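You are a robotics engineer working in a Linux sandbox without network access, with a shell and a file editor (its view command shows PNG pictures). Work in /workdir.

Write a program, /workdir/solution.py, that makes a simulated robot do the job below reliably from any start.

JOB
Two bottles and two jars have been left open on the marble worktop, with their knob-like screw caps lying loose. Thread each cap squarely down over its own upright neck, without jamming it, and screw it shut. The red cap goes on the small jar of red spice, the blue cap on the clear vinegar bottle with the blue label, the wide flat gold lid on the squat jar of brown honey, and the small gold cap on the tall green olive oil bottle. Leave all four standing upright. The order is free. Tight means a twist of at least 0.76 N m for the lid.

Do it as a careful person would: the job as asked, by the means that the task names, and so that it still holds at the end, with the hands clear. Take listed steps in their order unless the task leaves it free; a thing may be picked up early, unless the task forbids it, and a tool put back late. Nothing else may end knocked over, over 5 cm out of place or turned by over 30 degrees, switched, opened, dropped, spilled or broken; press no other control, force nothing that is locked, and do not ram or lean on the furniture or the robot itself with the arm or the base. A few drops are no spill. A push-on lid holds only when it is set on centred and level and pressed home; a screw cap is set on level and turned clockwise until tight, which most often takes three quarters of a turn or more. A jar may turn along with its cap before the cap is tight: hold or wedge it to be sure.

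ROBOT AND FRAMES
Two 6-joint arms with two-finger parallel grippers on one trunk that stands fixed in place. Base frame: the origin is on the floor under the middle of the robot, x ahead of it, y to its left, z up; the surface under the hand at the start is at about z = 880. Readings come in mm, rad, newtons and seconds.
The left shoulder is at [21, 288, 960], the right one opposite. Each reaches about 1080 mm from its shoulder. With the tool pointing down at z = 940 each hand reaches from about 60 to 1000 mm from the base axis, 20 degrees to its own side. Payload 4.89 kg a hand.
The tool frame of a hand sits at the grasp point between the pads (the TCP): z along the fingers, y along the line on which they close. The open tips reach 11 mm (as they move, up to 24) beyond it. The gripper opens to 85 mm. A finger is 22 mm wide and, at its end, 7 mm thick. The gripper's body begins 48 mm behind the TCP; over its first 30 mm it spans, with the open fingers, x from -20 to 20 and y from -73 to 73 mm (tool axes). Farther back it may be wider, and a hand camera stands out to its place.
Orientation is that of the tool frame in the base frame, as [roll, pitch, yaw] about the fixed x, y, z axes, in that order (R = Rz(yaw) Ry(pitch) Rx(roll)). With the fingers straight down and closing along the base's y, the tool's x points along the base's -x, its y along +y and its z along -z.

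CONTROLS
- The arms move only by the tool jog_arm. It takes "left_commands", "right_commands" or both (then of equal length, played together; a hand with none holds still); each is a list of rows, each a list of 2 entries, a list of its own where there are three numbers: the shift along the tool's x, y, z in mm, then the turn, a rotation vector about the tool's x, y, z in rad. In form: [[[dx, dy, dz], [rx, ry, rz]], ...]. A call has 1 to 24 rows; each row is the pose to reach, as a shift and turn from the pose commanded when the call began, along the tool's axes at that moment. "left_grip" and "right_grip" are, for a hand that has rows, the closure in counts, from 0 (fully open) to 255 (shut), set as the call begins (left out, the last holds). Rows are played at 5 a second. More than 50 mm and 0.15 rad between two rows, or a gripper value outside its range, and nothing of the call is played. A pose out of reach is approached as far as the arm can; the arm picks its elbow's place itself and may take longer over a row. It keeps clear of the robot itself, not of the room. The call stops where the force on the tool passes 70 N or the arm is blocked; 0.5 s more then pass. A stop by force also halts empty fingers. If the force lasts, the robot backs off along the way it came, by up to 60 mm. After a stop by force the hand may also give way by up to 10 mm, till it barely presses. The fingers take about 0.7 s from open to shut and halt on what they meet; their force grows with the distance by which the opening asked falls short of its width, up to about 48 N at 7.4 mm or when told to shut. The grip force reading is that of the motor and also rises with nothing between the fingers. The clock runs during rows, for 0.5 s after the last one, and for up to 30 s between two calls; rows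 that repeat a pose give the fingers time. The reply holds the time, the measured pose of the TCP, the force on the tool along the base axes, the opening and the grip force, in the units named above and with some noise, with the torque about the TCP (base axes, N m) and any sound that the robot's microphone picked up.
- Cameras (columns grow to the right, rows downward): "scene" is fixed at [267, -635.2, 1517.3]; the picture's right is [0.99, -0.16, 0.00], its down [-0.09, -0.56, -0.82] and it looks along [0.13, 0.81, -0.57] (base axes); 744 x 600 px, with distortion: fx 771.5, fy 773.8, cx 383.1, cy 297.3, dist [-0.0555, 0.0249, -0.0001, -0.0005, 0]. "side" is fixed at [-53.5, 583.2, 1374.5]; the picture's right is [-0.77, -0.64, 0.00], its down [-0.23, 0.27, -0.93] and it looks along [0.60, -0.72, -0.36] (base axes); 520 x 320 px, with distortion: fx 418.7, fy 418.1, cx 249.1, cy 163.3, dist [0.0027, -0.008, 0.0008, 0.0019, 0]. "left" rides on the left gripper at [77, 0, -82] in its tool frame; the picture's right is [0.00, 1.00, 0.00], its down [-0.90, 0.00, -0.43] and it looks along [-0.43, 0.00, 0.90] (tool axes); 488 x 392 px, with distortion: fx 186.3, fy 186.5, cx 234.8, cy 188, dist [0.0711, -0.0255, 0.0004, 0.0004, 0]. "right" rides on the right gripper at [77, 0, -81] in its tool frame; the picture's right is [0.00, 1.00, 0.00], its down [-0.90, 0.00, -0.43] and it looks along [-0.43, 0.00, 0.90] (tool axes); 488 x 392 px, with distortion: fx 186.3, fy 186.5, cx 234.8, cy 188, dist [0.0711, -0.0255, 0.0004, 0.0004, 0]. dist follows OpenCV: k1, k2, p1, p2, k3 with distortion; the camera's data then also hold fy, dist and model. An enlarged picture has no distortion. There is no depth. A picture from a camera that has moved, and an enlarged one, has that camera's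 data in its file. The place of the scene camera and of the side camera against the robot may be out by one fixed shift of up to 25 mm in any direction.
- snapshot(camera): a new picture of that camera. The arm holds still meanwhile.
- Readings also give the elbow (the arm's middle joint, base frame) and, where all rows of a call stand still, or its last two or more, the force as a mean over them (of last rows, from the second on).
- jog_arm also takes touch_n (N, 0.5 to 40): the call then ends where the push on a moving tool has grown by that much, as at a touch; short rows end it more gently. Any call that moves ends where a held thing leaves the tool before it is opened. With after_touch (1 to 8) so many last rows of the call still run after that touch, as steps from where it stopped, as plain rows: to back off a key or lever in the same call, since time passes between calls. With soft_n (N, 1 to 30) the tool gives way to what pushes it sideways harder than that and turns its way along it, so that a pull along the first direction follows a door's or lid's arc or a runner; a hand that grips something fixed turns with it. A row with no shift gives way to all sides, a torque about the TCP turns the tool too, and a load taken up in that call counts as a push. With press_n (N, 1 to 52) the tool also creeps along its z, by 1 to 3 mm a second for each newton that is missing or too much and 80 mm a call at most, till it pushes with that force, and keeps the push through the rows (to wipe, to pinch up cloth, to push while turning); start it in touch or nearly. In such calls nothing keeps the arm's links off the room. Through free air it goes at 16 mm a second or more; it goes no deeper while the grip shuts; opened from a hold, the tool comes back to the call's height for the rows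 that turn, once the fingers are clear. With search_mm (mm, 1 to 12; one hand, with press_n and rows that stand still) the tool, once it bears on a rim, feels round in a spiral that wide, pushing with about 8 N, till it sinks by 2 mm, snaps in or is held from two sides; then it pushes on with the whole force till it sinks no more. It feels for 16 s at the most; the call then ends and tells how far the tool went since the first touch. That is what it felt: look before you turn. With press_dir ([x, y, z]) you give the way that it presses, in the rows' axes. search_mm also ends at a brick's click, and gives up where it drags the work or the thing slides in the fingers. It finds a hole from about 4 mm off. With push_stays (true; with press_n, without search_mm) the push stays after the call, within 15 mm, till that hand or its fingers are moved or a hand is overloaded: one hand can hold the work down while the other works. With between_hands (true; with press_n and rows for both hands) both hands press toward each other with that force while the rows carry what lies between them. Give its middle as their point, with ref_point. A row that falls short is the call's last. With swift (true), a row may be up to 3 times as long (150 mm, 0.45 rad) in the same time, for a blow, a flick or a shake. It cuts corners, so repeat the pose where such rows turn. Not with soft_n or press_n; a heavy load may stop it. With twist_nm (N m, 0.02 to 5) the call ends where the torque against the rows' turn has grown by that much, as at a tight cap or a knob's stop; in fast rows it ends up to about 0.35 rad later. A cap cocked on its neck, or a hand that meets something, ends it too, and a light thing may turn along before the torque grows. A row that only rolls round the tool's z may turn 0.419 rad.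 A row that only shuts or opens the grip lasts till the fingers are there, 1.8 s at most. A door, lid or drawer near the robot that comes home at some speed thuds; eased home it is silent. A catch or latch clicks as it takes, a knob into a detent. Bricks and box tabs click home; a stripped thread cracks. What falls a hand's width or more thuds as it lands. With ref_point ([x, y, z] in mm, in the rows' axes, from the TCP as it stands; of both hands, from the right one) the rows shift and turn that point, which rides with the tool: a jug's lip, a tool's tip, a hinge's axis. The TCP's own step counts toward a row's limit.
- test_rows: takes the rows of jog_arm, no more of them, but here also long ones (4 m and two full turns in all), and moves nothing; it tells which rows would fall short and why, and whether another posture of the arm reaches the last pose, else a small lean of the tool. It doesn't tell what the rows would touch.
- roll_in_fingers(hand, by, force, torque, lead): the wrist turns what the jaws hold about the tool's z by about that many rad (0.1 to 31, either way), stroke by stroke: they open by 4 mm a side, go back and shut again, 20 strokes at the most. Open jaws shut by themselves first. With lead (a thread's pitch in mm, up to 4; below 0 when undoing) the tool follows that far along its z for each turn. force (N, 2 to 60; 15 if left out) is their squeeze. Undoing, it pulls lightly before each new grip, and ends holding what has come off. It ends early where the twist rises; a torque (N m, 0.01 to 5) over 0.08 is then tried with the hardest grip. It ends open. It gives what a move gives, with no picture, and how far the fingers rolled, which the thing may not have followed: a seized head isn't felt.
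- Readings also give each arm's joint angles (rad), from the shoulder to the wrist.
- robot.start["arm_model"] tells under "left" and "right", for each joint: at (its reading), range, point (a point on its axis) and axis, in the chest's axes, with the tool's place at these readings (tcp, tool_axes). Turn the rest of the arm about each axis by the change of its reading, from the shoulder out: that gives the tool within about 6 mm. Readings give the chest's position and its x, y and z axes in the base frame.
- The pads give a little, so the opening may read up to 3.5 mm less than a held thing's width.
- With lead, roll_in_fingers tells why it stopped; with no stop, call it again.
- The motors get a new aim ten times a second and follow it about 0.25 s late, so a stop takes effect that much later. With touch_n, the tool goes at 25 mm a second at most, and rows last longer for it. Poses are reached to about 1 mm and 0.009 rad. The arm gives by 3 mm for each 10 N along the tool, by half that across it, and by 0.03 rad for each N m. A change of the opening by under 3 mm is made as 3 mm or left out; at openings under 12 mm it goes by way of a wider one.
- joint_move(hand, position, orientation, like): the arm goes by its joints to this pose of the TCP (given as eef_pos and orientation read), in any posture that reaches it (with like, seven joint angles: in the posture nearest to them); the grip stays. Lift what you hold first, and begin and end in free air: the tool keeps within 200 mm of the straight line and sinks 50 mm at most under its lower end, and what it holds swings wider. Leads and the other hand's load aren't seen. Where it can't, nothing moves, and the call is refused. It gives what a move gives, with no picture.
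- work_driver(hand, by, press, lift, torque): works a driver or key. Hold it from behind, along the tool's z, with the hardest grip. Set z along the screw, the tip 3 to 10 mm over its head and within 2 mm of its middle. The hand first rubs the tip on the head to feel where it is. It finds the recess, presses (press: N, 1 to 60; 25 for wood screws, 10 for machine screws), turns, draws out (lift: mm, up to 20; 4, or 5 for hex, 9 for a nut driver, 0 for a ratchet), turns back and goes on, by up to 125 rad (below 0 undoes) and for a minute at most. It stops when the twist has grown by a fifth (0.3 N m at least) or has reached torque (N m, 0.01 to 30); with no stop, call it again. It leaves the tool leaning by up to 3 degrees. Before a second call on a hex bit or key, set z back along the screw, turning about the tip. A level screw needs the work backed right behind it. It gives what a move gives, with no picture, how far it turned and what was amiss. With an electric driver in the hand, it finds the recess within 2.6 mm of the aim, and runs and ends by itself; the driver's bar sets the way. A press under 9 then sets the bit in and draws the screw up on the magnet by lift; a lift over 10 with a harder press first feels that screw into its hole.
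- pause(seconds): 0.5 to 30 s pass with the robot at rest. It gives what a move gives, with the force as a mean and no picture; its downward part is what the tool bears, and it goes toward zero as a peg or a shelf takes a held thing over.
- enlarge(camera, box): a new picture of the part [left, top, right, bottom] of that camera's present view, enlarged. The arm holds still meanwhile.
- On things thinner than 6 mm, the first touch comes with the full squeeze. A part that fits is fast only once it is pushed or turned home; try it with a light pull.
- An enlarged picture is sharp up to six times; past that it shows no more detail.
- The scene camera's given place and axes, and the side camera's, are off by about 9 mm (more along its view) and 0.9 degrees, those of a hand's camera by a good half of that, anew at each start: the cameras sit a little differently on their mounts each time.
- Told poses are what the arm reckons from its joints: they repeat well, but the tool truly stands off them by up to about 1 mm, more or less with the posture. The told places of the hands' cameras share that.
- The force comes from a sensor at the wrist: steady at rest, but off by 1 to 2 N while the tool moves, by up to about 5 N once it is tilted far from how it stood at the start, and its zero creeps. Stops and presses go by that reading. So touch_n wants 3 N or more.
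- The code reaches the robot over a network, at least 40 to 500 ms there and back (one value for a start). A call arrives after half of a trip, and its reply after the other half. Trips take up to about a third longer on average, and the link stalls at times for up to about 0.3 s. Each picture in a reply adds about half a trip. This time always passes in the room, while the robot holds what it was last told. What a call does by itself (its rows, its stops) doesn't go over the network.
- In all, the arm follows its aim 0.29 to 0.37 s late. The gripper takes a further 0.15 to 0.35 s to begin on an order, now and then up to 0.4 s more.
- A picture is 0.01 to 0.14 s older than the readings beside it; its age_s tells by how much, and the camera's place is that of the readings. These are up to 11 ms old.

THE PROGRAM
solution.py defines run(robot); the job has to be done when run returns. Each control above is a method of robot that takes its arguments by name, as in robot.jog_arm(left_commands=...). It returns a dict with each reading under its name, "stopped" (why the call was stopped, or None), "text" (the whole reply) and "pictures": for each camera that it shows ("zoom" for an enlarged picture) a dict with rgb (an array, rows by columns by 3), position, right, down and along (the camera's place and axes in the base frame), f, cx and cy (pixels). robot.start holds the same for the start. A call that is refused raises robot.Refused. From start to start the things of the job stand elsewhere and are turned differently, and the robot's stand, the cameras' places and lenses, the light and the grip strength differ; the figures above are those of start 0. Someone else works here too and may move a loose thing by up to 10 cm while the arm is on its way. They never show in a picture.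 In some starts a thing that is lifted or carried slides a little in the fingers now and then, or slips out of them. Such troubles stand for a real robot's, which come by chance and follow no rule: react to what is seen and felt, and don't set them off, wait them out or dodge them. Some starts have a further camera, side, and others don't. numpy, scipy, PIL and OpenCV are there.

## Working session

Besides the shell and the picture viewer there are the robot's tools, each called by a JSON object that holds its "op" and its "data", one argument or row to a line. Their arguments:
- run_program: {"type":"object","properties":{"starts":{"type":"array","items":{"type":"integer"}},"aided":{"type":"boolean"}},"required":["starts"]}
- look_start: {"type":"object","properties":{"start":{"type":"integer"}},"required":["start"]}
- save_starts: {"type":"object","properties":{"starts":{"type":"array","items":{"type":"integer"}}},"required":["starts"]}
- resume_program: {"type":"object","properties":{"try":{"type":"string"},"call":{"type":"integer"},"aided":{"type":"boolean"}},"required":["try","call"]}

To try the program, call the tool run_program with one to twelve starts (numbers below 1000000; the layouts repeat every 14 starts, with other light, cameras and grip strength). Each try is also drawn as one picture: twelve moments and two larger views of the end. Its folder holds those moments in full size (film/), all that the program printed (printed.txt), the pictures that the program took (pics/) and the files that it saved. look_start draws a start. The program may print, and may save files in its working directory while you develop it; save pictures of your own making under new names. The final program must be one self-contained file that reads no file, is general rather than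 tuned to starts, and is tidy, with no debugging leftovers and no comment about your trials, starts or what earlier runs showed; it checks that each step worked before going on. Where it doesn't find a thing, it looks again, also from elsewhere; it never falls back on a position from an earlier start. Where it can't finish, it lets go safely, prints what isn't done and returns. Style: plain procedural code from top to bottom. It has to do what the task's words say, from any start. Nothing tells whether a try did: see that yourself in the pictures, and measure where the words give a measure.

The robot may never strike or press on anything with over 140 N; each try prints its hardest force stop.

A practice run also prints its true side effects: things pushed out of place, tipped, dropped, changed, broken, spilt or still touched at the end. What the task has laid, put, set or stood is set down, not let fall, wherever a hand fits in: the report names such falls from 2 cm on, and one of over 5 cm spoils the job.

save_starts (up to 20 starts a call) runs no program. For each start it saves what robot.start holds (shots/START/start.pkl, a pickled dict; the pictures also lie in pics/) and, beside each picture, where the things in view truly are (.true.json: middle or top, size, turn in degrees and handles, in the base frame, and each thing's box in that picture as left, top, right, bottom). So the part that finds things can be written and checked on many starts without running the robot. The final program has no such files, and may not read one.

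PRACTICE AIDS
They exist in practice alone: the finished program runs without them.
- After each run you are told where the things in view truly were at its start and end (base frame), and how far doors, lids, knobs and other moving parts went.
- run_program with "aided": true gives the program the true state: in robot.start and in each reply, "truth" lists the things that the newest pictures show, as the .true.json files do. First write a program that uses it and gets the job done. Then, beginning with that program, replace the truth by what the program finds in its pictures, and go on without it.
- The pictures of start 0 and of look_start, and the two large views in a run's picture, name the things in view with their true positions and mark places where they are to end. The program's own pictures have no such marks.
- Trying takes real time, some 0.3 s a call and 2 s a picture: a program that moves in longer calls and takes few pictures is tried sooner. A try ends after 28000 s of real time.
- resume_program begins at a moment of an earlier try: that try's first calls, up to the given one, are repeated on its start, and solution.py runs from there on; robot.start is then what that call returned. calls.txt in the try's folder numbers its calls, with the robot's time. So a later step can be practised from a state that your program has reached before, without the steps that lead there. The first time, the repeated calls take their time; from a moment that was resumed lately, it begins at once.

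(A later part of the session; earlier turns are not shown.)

```bash
cd /workdir/dev; cat src/e_plan.py
```

```text
# ---------------------------------------------------------------- planning

def rolled(hand, place):
    """Joint angles and tool axes for all rolls of a hand that points down, in clockwise order."""
    q = np.vstack([inverse(hand, place, DOWN), inverse(hand, place, turn('z', 1.0) @ DOWN)])
    q = np.tile(q[np.argmax(np.isfinite(q[:, 0]))], (ROLLS, 1))
    q[:, 5] = -SIDE[hand] * ROLL_STEP * (np.arange(ROLLS) - (ROLLS - 1) / 2)
    return q, forward(hand, q)[1]


def column(state, place):
    """Places from this one straight up to over the tallest bottle."""
    return place + np.arange(0, max(state['table'] + 340 - place[2], 1), 25)[:, None] * UP


def room_by_roll(state, hand, place, gap, but):
    """Tool axes for all rolls at a place, and the room that the hand has there and on its way down."""
    axes = rolled(hand, place)[1]
    posts = posts_around(state, but)
    return axes, np.array([gap_to_posts(arm_balls(hand, inverse(hand, column(state, place), a), gap), posts).min()
                           for a in axes])


def plan_look(state, hand, name, roll):
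    """The lowest pose, with the last joint near roll, that has the camera straight over a thing and room round it."""
    top = state['table'] + looks_of(state, name)[0]
    camera = CAMERA_PLACE + CAMERA_AXES @ state['mount'][hand][:3]
    now = state['aim'][hand][1]
    rolls = [turn('z', a + np.arctan2(-now[1, 0], -now[0, 0])) @ DOWN for a in np.radians(np.arange(0, 360, 15))]
    options = []
    for distance, axes in itertools.product(range(165, 440, 30), rolls):
        place = np.append(state['place'][name], top + distance) - axes @ camera
        q = inverse(hand, place, axes)[0]
        if np.isfinite(q).all():
            options.append((distance + 25 * abs(q[5] - roll), place, axes))
    for _, place, axes in sorted(options, key=lambda option: option[0]):
        if room_for(state, hand, inverse(hand, column(state, place), axes)).min() > 25:
            return place, axes
    raise RuntimeError(f'there is no room to look at the {name}')


def cap_grip(state, cap, xy, bottom):
    """The TCP for fingers round a cap whose lower edge is that high over the worktop."""
    return np.append(xy, state['table'] + bottom + 3 + tip_reach(CAPS[cap]['width']))


def cap_pose(state, cap, xy, axes, lean=0.0, on_edge=False):
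    """The pose of fingers, leaning out of these axes, round a cap on the worktop."""
    halves = np.array([CAPS[cap]['height'], CAPS[cap]['width']])[::-1 if on_edge else 1] / 2
    depths = np.minimum(halves - 3 - 10 * abs(np.sin(lean)), 7)
    tips = np.append(xy, state['table'] + halves[0] - depths[0]) + np.sign(lean) * depths[1] * axes[:, 0]
    axes = axes @ turn('y', lean)
    return tips - tip_reach(CAPS[cap]['width']) * axes[:, 2], axes


def plan_pick(state, hand, cap, xy, leans=(0.0,), facing=None):
    """The axes that give the open fingers most room round a cap at all these leans, and that room."""
    rolls = rolled(hand, cap_grip(state, cap, xy, 0))[1]
    if facing is not None:
        rolls = [turn('z', facing + half_turn) @ DOWN for half_turn in (0, np.pi)]
    options = []
    for axes in rolls:
        poses = [cap_pose(state, cap, xy, axes, lean, facing is not None) for lean in leans]
        q = np.vstack([inverse(hand, column(state, place), leaning) for place, leaning in poses])
        if np.isfinite(q).all():
            balls = arm_balls(hand, q, CAPS[cap]['width'] + 16)
            room = min(gap_to_posts(balls, posts_around(state, [cap])).min(), gap_to_own_arm(balls).min(),
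                       gap_to_level(balls, state['front'] + FREE_DEPTH + 30, state['table'] + 100).min())
            options.append((min(room, 30) - abs(q[0, 5] - joints_of(state, hand)[5]), axes, room))
    return max(options, key=lambda option: option[0], default=(0, DOWN, -np.inf))[1:]


def plan_spot(state, hand, cap, leans):
    """A place near its vessel, in the row where the caps lay, and axes in which to set a cap down with room."""
    vessel = next(name for name in VESSELS if VESSELS[name]['cap'] == cap)
    spots = itertools.product(state['front'] + np.array([5, -20]), range(-350, 351, 25))
    options = []
    for xy in sorted(map(np.array, spots), key=lambda xy: abs(xy[1] - state['place'][vessel][1]) - 2 * xy[0]):
        options.append((xy, *plan_pick(state, hand, cap, xy, leans)))
        if options[-1][2] > 15:
            break
    xy, axes, room = max(options, key=lambda option: option[2])
    if room < 3:
        raise RuntimeError(f'there is no free spot for the {cap}')
    return xy, axes


def plan_seat(state, hand, name):
    """The axes that give the fingers most room as they leave a cap on its neck, and that room."""
    cap = VESSELS[name]['cap']
    place = cap_grip(state, cap, state['place'][name], VESSELS[name]['height'] - CAPS[cap]['depth'])
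    axes, room = room_by_roll(state, hand, place, CAPS[cap]['width'] + 12, [name, cap])
    detour = np.nan_to_num(np.abs(rolled(hand, place)[0][:, 5] - joints_of(state, hand)[5]))
    best = np.argmax(np.minimum(room, 30) - detour)
    return axes[best], room[best]


def longest_run(good):
    """The indices of the longest run of true values."""
    edges = np.flatnonzero(np.diff(np.concatenate([[0], good, [0]]))).reshape(-1, 2)
    return np.arange(*max(edges, key=lambda run: run[1] - run[0], default=(0, 0)))


def holding_axes(heading, tilt, camera_up):
    z = np.array([np.cos(heading) * np.cos(tilt), np.sin(heading) * np.cos(tilt), -np.sin(tilt)])
    y = camera_up * np.array([np.sin(heading), -np.cos(heading), 0])
    return np.column_stack([np.cross(y, z), y, z])


def holding_places(state, name, axes, height):
    """The holding hand's TCP round a vessel, drawn back from it, and high over that."""
    width = VESSELS[name]['width']
    closed = np.append(state['place'][name], state['table'] + height) - (tip_reach(width) - 11) * axes[:, 2]
    back = closed - (width / 2 + 45) * axes[:, 2] * [1, 1, 0] / np.hypot(*axes[:2, 2])
    lowest = min(height - 60, height + 100 * axes[2, 0])
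    return closed, back, back + (215 - lowest) * UP


def side_holds(state, name, holder, gap):
    """The easiest ways for a hand to take a vessel from the side: (ease, tool axes, height, joint angles)."""
    vessel = VESSELS[name]
    posts, own = posts_around(state, [name, vessel['cap']]), posts_of(state, [name])
    headings = np.radians(np.arange(-80, 81, 10))
    if name == 'oil bottle':
        headings = [a for a in state['faces'] + np.arange(-2, 3) * np.pi / 2 if abs(a) < 1.75]
    holds = []
    for heading, tilt, camera_up, height, flip in itertools.product(
            headings, np.radians([4, 8, 13, 20, 30]), (1, -1), vessel['grips'], (-1, 1)):
        axes = holding_axes(heading, tilt, camera_up)
        closed, back, high = holding_places(state, name, axes, height)
        q = inverse(holder, np.vstack([np.linspace(closed, back, 5), np.linspace(back, high, 8)]), axes, flip)
        bend = np.abs(np.abs(q[:, 4]) - 1.5).max()
        if np.isnan(q).any() or np.abs(np.diff(q, axis=0)).max() > 0.5 or bend > 1.1 or q[:, 3].max() > 2.3:
            continue
        centres, radii = balls = arm_balls(holder, q, gap)
        room = min(gap_to_posts(balls, posts).min(), 2 * gap_to_level(balls, 230, state['table']).min(),
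                   gap_to_level(balls, state['place'][name][0] + 70, state['table'] + 175).min() + 20,
                   gap_to_level((centres[-1], radii), 230, state['table'] + 175) + 7,
                   gap_to_posts((centres[:, FINGER_BALLS:], radii[FINGER_BALLS:]), own).min() + 10)
        if room > 8 and gap_to_own_arm(balls).min() > 10:
            failures = sum(np.abs(q[0] - failed).max() < 0.3 for failed in state['failed'][holder])
            ease = min(room, 20) - 3 * abs(heading) - 5 * tilt + 6 * abs(np.sin(q[0, 4])) - 20 * failures
            holds.append((ease, axes, height, q))
    return sorted(holds, key=lambda hold: -hold[0])[:150]


def plans_for(state, name, capper):
    """Ways for one hand to turn a vessel's cap while the other holds the vessel, each with a score."""
    vessel, holder = VESSELS[name], OTHER[capper]
    cap = vessel['cap']
    place = cap_grip(state, cap, state['place'][name], vessel['height'] - CAPS[cap]['depth'])
    capper_room = room_by_roll(state, capper, place, CAPS[cap]['width'] + 12, [name, cap])[1]
    if capper_room.max() < 12:
        return []
    capper_balls = [arm_balls(capper, rolled(capper, place + rise * UP)[0], CAPS[cap]['width'] + 12)
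                    for rise in (0, 20, 45)]
    waiting = [arm_balls(capper, posture, 85) for posture in RESTS]
    gap = min(85, vessel['width'] + 24)
    plans = []
    for ease, axes, height, q in side_holds(state, name, holder, gap):
        holder_balls = arm_balls(holder, q[0], vessel['width'])
        between = np.min([gap_to_arm(balls, holder_balls) for balls in capper_balls], 0)
        run = longest_run((capper_room > 12) & (between > 8))
        if len(run) < 8:
            continue
        rolls = run[max(len(run) - STROKE, 0) // 2:][:STROKE]
        passing = np.minimum([gap_to_arm(arm_balls(holder, q, gap), balls).min() for balls in waiting], 120)
        if passing.max() > 40:
            score = ease + 0.5 * len(rolls) + min(between[rolls].min(), 20) + 0.1 * passing.max()
            plans.append(dict(score=score, name=name, cap=cap, capper=capper, holder=holder, gap=gap, axes=axes,
                              height=height, way=q, rolls=rolls, wait=RESTS[passing.argmax()]))
    return plans


def plan_closing(state, name):
    """The best plan for a vessel in which the holder has a way past the waiting capper; None if there is none."""
    plans = [plan for capper in HANDS for plan in plans_for(state, name, capper)]
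    for plan in sorted(plans, key=lambda plan: -plan['score']):
        if swing_route(state, plan['holder'], ASIDE, plan['way'][-1], arm_balls(plan['capper'], plan['wait'], 85)):
            return plan
    return None


def neck_grip(state, name, xy):
    """The TCP for fingers round a vessel's top, and their opening on the way there."""
    vessel = VESSELS[name]
    return cap_grip(state, vessel['cap'], xy, vessel['height'] - 16), CAPS[vessel['cap']]['width'] + 14


def plan_shift(state, crowded):
    """The vessel, hand, tool axes and new place, near where it was found, that give a crowded thing most room."""
    def crowding(places):
        return sum(max(0, 180 - np.linalg.norm(places[name] - places[crowded])) ** 2 * vessel['height']
                   for name, vessel in VESSELS.items() if name != crowded)

    options = []
    movable = [name for name in VESSELS if name in state['tight'] or name not in state['capped']]
    for name, angle in itertools.product(movable, np.radians(np.arange(110, 251, 20))):
        spot = state['home'][name] + 42 * np.array([np.cos(angle), np.sin(angle)])
        way = np.insert(np.linspace(state['place'][name], spot, 8), 2, state['table'], axis=1)[:, None]
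        room = gap_to_posts((way, VESSELS[name]['outline'][0][0]), posts_around(state, [name]))
        gain = crowding(state['place']) - crowding({**state['place'], name: spot})
        if gain > 0 and room.min() > min(15, room[0] - 1) and spot[0] > state['front'] - 15:
            options.append((gain, name, spot))
    for (_, name, spot), hand in itertools.product(sorted(options, key=lambda option: -option[0]), HANDS):
        place, gap = neck_grip(state, name, state['place'][name])
        axes, room = room_by_roll(state, hand, place, gap, [name])
        there = neck_grip(state, name, spot)[0]
        room = np.minimum(room, [room_for(state, hand, inverse(hand, column(state, there), a), [name], gap).min()
                                 for a in axes])
        if room.max() > 12:
            return name, hand, axes[room.argmax()], spot
    raise RuntimeError(f'no room can be made round the {crowded}')
```

```bash
cd /workdir/dev; cat src/g_steps.py; cat h2.py; cat mk.sh
```

```text
# ---------------------------------------------------------------- picking up and setting down

def shut_on(state, hand, name, width):
    if not width - 5 < grip(state, hand, 0) < width + 3:
        raise RuntimeError(f'the fingers missed the {name}')


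def rise(state, hand, height):
    """Go straight up to a height over the worktop."""
    place, axes = state['aim'][hand]
    if place[2] < state['table'] + height:
        glide(state, hand, np.append(place[:2], state['table'] + height), axes, 20)


def come_down(state, hand, name, place, axes, gap):
    """Bring the open fingers down round a thing."""
    travel(state, hand, place + 35 * UP, axes, [name], gap)
    settle(state, hand, place + 35 * UP, axes)
    if glide(state, hand, place, axes, 3, touch_n=5):
        raise RuntimeError(f'the fingers met something on their way down to the {name}')


def set_down(state, hand, place, axes, gap):
    """Lower what the hand holds until the worktop bears it, and let it go."""
    glide(state, hand, place - 3 * UP, axes, 1.5, touch_n=4)
    grip(state, hand, gap)


def make_room(state, crowded):
    """Move a vessel a little, by its top, so that the hands have room at a crowded thing."""
    name, hand, axes, spot = plan_shift(state, crowded)
    rest(state, OTHER[hand])
    sight(state, hand, name)
    place, gap = neck_grip(state, name, state['place'][name])
    come_down(state, hand, name, place, axes, gap)
    shut_on(state, hand, name, gap - 16)
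    glide(state, hand, place + 7 * UP, axes, 2)
    glide(state, hand, np.append(spot, place[2] + 7), axes, 3, touch_n=6)
    state['place'][name] = state['aim'][hand][0][:2]
    set_down(state, hand, np.append(state['place'][name], place[2]), axes, gap)


def lift_cap(state, hand, cap):
    shut_on(state, hand, cap, CAPS[cap]['width'])
    state['carried'][hand] = cap
    del state['place'][cap]
    rise(state, hand, 70)


def pick_cap(state, hand, cap, lean=0.0, facing=None):
    axes, room = plan_pick(state, hand, cap, state['place'][cap], [lean], facing)
    if room < 2:
        raise RuntimeError(f'there is no room for the fingers at the {cap}')
    place, axes = cap_pose(state, cap, state['place'][cap], axes, lean, facing is not None)
    come_down(state, hand, cap, place, axes, CAPS[cap]['width'] + 16)
    lift_cap(state, hand, cap)


def put_cap_down(state, hand, lean=0.0, on_edge=False):
    """Set the cap in a hand down on a free spot. Returns the axes that the fingers lean out of there."""
    cap = state['carried'][hand]
    xy, axes = plan_spot(state, hand, cap, sorted({-lean, 0.0, lean}))
    place, leaning = cap_pose(state, cap, xy, axes, lean, on_edge)
    rest(state, OTHER[hand])
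    travel(state, hand, place + 25 * UP, leaning)
    set_down(state, hand, place, leaning, CAPS[cap]['width'] + 8)
    state['place'][cap] = xy
    del state['carried'][hand]
    return axes


def fetch_cap(state, hand, cap, lie, facing):
    """Take a cap that lies awkwardly to a free spot. Leaning the other way there tips it by a quarter turn."""
    leans = [lean for lean in (LEAN, LEAN / 2, 0.0)
             if plan_pick(state, hand, cap, state['place'][cap], [lean], facing)[1] > 3]
    if not leans:
        rest(state, hand)
        return make_room(state, cap)
    pick_cap(state, hand, cap, leans[0], facing)
    if lie == 'upright' or leans[0] < LEAN:
        return put_cap_down(state, hand, leans[0], lie == 'on edge')
    if lie == 'upside down':
        axes = put_cap_down(state, hand, -LEAN, True)
        leans = np.append(np.linspace(-LEAN, LEAN, 13), LEAN)
        if play(state, {hand: [cap_pose(state, cap, state['place'][cap], axes, lean, True) for lean in leans]}):
            raise RuntimeError(f'the {hand} hand was stopped on its way')
        lift_cap(state, hand, cap)
    put_cap_down(state, hand, -LEAN)


# ---------------------------------------------------------------- setting a cap on

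def press(state, hand, rows):
    """Creep down and push lightly for the time of so many rows. Returns how high the TCP then is."""
    play(state, {hand: [state['aim'][hand]] * rows}, press_n=6)
    return pose_of(state, hand)[0][2]


def sink(state, hand, lowest):
    """Creep down until the hand bears on something, or is under the lowest height. Returns how high it then is."""
    before, height = np.inf, pose_of(state, hand)[0][2]
    while lowest < height < before - 1:
        before, height = height, press(state, hand, 8)
    return height


def feel_down(state, hand, place, axes):
    """Lower the cap from just over a place until it bears. Returns the TCP then, and toward which side it bears."""
    rise(state, hand, place[2] + 5 - state['table'])
    glide(state, hand, place + 5 * UP, axes, 10)
    settle(state, hand, place + 5 * UP, axes)
    idle = torque_of(state, hand)
    if sink(state, hand, place[2] - 20) < place[2] - 20:
        raise RuntimeError('no neck was felt under the cap')
    lever = np.cross(UP, torque_of(state, hand) - idle)[:2]
    return pose_of(state, hand)[0], lever / max(np.linalg.norm(lever), 0.01)


def seat_cap(state, hand, name):
    """Lower the cap level over the neck. A touch beside the middle tells the rim's height, and each touch
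    on the rim tells more about where the neck may be; the cap is tried at the likeliest place."""
    cap = state['carried'][hand]
    sight(state, hand, name)
    seen = cap_grip(state, cap, state['place'][name], VESSELS[name]['height'])
    axes = plan_seat(state, hand, name)[0]
    beside = seen + 4 * axes[:, 0] + 2 * UP
    travel(state, hand, beside + 35 * UP, axes, [name])
    on_rim = feel_down(state, hand, beside, axes)[0][2]
    offsets = ring_kernel(0, 5, 0.2)[0]
    places, belief = seen[:2] + np.dstack([offsets.real, offsets.imag]), np.exp(-np.abs(offsets) ** 2 / 5)
    for _ in range(16):
        likeliest = places.reshape(-1, 2)[cv2.GaussianBlur(belief, (0, 0), 3).argmax()]
        touch, side = feel_down(state, hand, np.append(likeliest, on_rim), axes)
        if touch[2] < on_rim - 4:
            grip(state, hand, CAPS[cap]['width'] + 12)
            del state['carried'][hand]
            state['capped'].add(name)
            state['turned'][name] = 0
            return
        belief *= 0.05 + ramp((places - touch[:2]) @ side, 0, 1)
    raise RuntimeError(f'the {cap} would not go over the neck')


def put_cap_on(state, name):
    """Carry a vessel's cap to its neck, or first to where it can be taken squarely."""
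    cap = VESSELS[name]['cap']
    room = {hand: min(plan_pick(state, hand, cap, state['place'][cap])[1], plan_seat(state, hand, name)[1])
            for hand in HANDS}
    hand = max(HANDS, key=lambda hand: np.clip(room[hand], 5, 20) + SIDE[hand] * state['place'][cap][1] / 400)
    rest(state, OTHER[hand])
    lie, facing = sight_cap(state, hand, cap)
    if room[hand] > 5 and lie == 'upright':
        pick_cap(state, hand, cap)
        seat_cap(state, hand, name)
    else:
        fetch_cap(state, hand, cap, lie, facing)


# ---------------------------------------------------------------- holding a vessel

def hold_vessel(state, plan):
    """Bring the holding hand down in front of the vessel and, after a last look, close it round the vessel."""
    name, holder, axes = plan['name'], plan['holder'], plan['axes']
    rest(state, holder)
    rest(state, plan['capper'], plan['wait'])
    state['failed'][holder].append(plan['way'][0])
    swing(state, holder, plan['way'][-1])
    grip(state, holder, plan['gap'])
    state['hold'] = dict(plan, places=holding_places(state, name, axes, plan['height']))
    back = state['hold']['places'][1]
    glide(state, holder, back + 110 * UP, axes, 20)
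    if glide(state, holder, back, axes, 5, touch_n=7):
        raise RuntimeError(f'the hand met something in front of the {name}')
    sight(state, plan['capper'], name)
    if name == 'oil bottle' and np.cos(4 * (state['faces'] - np.arctan2(axes[1, 2], axes[0, 2]))) < 0.8:
        raise RuntimeError(f'the {name} has been turned')
    closed, back, _ = state['hold']['places'] = holding_places(state, name, axes, plan['height'])
    settle(state, holder, back, axes)
    if glide(state, holder, closed, axes, 4, touch_n=6):
        raise RuntimeError(f'the fingers met something on their way to the {name}')
    settle(state, holder, closed, axes)
    grip(state, holder, VESSELS[name]['width'] + 4)
    shut_on(state, holder, name, VESSELS[name]['width'])
    state['failed'][holder].pop()


def release_vessel(state):
    """Open the holding hand and take it back and up the way it came."""
    hold = state['hold']
    holder, axes = hold['holder'], hold['axes']
    _, back, high = hold['places']
    grip(state, holder, hold['gap'])
    glide(state, holder, np.append(back[:2], max(back[2], state['aim'][holder][0][2])), axes, 12)
    glide(state, holder, high, axes, 25)
    state['hold'] = None


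def withdraw(state):
    """Take both hands out of the way, whatever they were in the middle of; a loose cap stays in its hand."""
    for hand in HANDS:
        if points_down(state, hand):
            if hand not in state['carried'] and state['now'][hand + '_gripper_force'] > 15:
                grip(state, hand, opening_of(state, hand) + 12)
            rise(state, hand, 330)
    if state['hold']:
        rest(state, state['hold']['capper'], state['hold']['wait'])
        release_vessel(state)
    for hand in sorted(HANDS, key=lambda hand: points_down(state, hand)):
        rest(state, hand)


# ---------------------------------------------------------------- screwing a cap on

def over_neck(state, plan, bottom):
    """The TCP for fingers round a cap whose lower edge is that high over the rim, and the tool axes of a stroke."""
    name = plan['name']
    place = cap_grip(state, plan['cap'], state['place'][name], VESSELS[name]['height'] + bottom)
    return place, rolled(plan['capper'], place)[1][plan['rolls']]


def roll_index(state, hand, stroke):
    return int(np.argmax([np.trace(axes.T @ pose_of(state, hand)[1]) for axes in stroke]))


def twist(state, hand, poses, limit, **options):
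    """Turn through these poses. Returns whether the twist has grown by the limit."""
    stopped = play(state, {hand: poses}, twist_nm=limit, **options)
    if stopped and 'torque grew' not in state['now']['text']:
        raise RuntimeError(f'the {hand} hand was stopped while it turned a cap')
    return bool(stopped)


def regrip(state, plan, place, stroke, end):
    """Open the fingers a little, roll to one end of a stroke, and shut them level on the cap."""
    hand, cap = plan['capper'], plan['cap']
    grip(state, hand, CAPS[cap]['width'] + 12)
    start = roll_index(state, hand, stroke)
    order = np.linspace(start, end, abs(end - start) + 1).round().astype(int)
    poses = line(state['aim'][hand], (place, stroke[start])) + [(place, stroke[k]) for k in order]
    if play(state, {hand: poses + poses[-1:]}):
        raise RuntimeError(f'the {hand} hand was stopped on its way')
    settle(state, hand, place, stroke[end])
    shut_on(state, hand, cap, CAPS[cap]['width'])


def tighten(state, plan):
    """Turn slowly on. Returns whether the cap has taken its twist, or has stood firm while the grip slipped."""
    hand, cap = plan['capper'], CAPS[plan['cap']]
    idle, firm = torque_of(state, hand)[2], 0
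    for _ in range(6):
        place, axes = state['aim'][hand]
        wanting = cap['twist'] - (torque_of(state, hand)[2] - idle)
        if wanting < 0.03 or twist(state, hand, [(place, axes @ turn('z', 0.01 * k)) for k in range(1, 16)], wanting):
            return True
        if firm or torque_of(state, hand)[2] - idle > cap['firm']:
            firm += 1
        if firm == 3:
            break
    return firm > 0


def screw_down(state, plan):
    """Turn the cap clockwise, stroke by stroke, until the twist rises; then slowly on. Returns whether it got tight."""
    name, cap, hand = plan['name'], plan['cap'], plan['capper']
    place, stroke = over_neck(state, plan, 1.5 - CAPS[cap]['depth'])
    come_down(state, hand, name, place, stroke[0], CAPS[cap]['width'] + 12)
    while state['turned'][name] < 15:
        regrip(state, plan, place, stroke, 0)
        press(state, hand, 4)
        level = np.append(place[:2], state['aim'][hand][0][2])
        snug = twist(state, hand, [(level, axes) for axes in stroke[1:]], 0.15, press_n=6)
        state['turned'][name] += max(roll_index(state, hand, stroke), 1) * ROLL_STEP
        if snug and state['turned'][name] < 2.5:
            return False
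        if snug:
            regrip(state, plan, place, stroke, 0)
            if tighten(state, plan):
                return True
    return False


def top_of_cap(state, plan):
    """Feel, with shut fingers, how far the top of the cap is over the vessel's rim."""
    hand, rim = plan['capper'], VESSELS[plan['name']]['height']
    grip(state, hand, CAPS[plan['cap']]['width'] + 12)
    rise(state, hand, rim + 50)
    grip(state, hand, 0)
    on_rim = state['table'] + rim + tip_reach(0)
    top = sink(state, hand, on_rim - 4) - on_rim
    rise(state, hand, rim + 60)
    return top


def close_vessel(state, plan):
    """Screw down a cap that sits on its neck, and check that it ends as low as a tight one does."""
    name = plan['name']
    hold_vessel(state, plan)
    sight(state, plan['capper'], name)
    if not (screw_down(state, plan) and -3 < top_of_cap(state, plan) < 6.5):
        state['askew'].add(name)
        raise RuntimeError(f"the {plan['cap']} did not go on squarely")
    state['tight'].add(name)


def take_cap_off(state, plan):
    """Undo a cap that did not go on well and lift it off, so that it can be set on anew."""
    name, cap, hand = plan['name'], plan['cap'], plan['capper']
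    hold_vessel(state, plan)
    place, stroke = over_neck(state, plan, 25)
    travel(state, hand, place, stroke[-1], [name])
    top = top_of_cap(state, plan)
    if top < -3:
        state['capped'].remove(name)
        raise RuntimeError(f'there is no cap on the {name}')
    place = over_neck(state, plan, max(top - CAPS[cap]['height'], -CAPS[cap]['depth']) + 1.5)[0]
    come_down(state, hand, name, place, stroke[-1], CAPS[cap]['width'] + 12)
    for _ in range(8):
        regrip(state, plan, place, stroke, len(stroke) - 1)
        twist(state, hand, [(place, axes) for axes in stroke[-2::-1]], 1.6)
        if not glide(state, hand, place + 24 * UP, state['aim'][hand][1], 1.5, touch_n=6):
            state['capped'].remove(name)
            state['carried'][hand] = cap
            return
    raise RuntimeError(f'the {cap} will not come off')


# ---------------------------------------------------------------- the job

def next_step(state, missing):
    """Work on an open vessel that the hands have room for, or make room. One that gave trouble waits for the rest."""
    names = [name for name in VESSELS if name not in state['tight'] and VESSELS[name]['cap'] not in missing]
    if not names or any(name in VESSELS for name in missing):
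        raise RuntimeError('no sight of the ' + ' or the '.join(missing))
    for hand, name in (('left', 'oil bottle'), ('right', 'vinegar bottle')):
        if hand not in state['trimmed']:
            rest(state, OTHER[hand])
            trim_mount(state, hand, name)
    name = min(names, key=lambda name: (state['setbacks'][name], name not in state['capped']))
    state['setbacks'][name] += 1
    plan = plan_closing(state, name)
    if not plan:
        make_room(state, name)
    elif name not in state['capped']:
        put_cap_on(state, name)
    elif name in state['askew']:
        take_cap_off(state, plan)
    else:
        close_vessel(state, plan)
    state['setbacks'][name] -= 1


def one_round(state):
    """Look round and take the next step. Returns whether there is nothing more to do."""
    if state['mount']:
        withdraw(state)
    else:
        calibrate(state)
    state['missing'] = survey(state)
    if state['carried']:
        put_cap_down(state, *state['carried'])
    elif state['round'] >= ROUNDS - 3 or (len(state['tight']) == len(VESSELS)):
        withdraw(state)
        return True
    else:
        next_step(state, state['missing'])
    return False


def run(robot):
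    state = dict(robot=robot, now=robot.start, table=WORKTOP, mount=None, trimmed=set(), place={}, home={}, missing=[],
                 first={}, carried={}, capped=set(), askew=set(), tight=set(), turned=dict.fromkeys(VESSELS, 0),
                 setbacks=dict.fromkeys(VESSELS, 0), hold=None, failed={hand: [] for hand in HANDS})
    state['aim'] = {hand: pose_of(state, hand) for hand in HANDS}
    for state['round'] in range(ROUNDS):
        try:
            if one_round(state):
                break
        except (RuntimeError, robot.Refused) as trouble:
            print('Trouble:', trouble)
    for name, vessel in VESSELS.items():
        done = name in state['tight'] and name not in state['missing']
        print(f"The {vessel['cap']} is {'tight' if done else 'NOT known to be tight'} on the {name}.")

DBG_MAX_TROUBLES = 14
ROUNDS = 19
H_RNG = np.random.default_rng()
H_spot = plan_spot
H_Y = [0]
def plan_spot(state, hand, cap, leans):
    v = next(n for n in VESSELS if VESSELS[n]['cap'] == cap)
    global FAKE
    key = lambda xy: abs(xy[1] - H_Y[0]) - 2 * xy[0]
    options = []
    for xy in sorted(map(np.array, itertools.product(state['front'] + np.array([5, -20]), range(-350, 351, 25))), key=key):
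        options.append((xy, *plan_pick(state, hand, cap, xy, leans)))
        if options[-1][2] > 15: break
    o = max(options, key=lambda o: o[2]); L('SPOT', o[0], round(o[2]))
    return o[:2]
def next_step(state, missing):
    cap = ['gold lid', 'small gold cap', 'gold lid', 'red cap', 'gold lid', 'small gold cap', 'gold lid', 'blue cap'][state['round'] % 8]
    if cap in missing: return
    H_Y[0] = H_RNG.uniform(-350, 350)
    hand = 'left' if state['place'][cap][1] > 0 else 'right'
    rest(state, OTHER[hand])
    lie, facing = sight_cap(state, hand, cap)
    if lie == 'upright' and cap != 'gold lid' and H_RNG.random() < 0.7:
        pick_cap(state, hand, cap, LEAN); put_cap_down(state, hand, -LEAN, True)
    else:
        fetch_cap(state, hand, cap, 'on edge' if lie == 'on edge' else 'upside down', facing)
#!/bin/bash
cd /workdir/dev; cat src/[a-h]_*.py dbg.py "$@" > ../solution.py; python3 -m py_compile ../solution.py && wc -l ../solution.py
```

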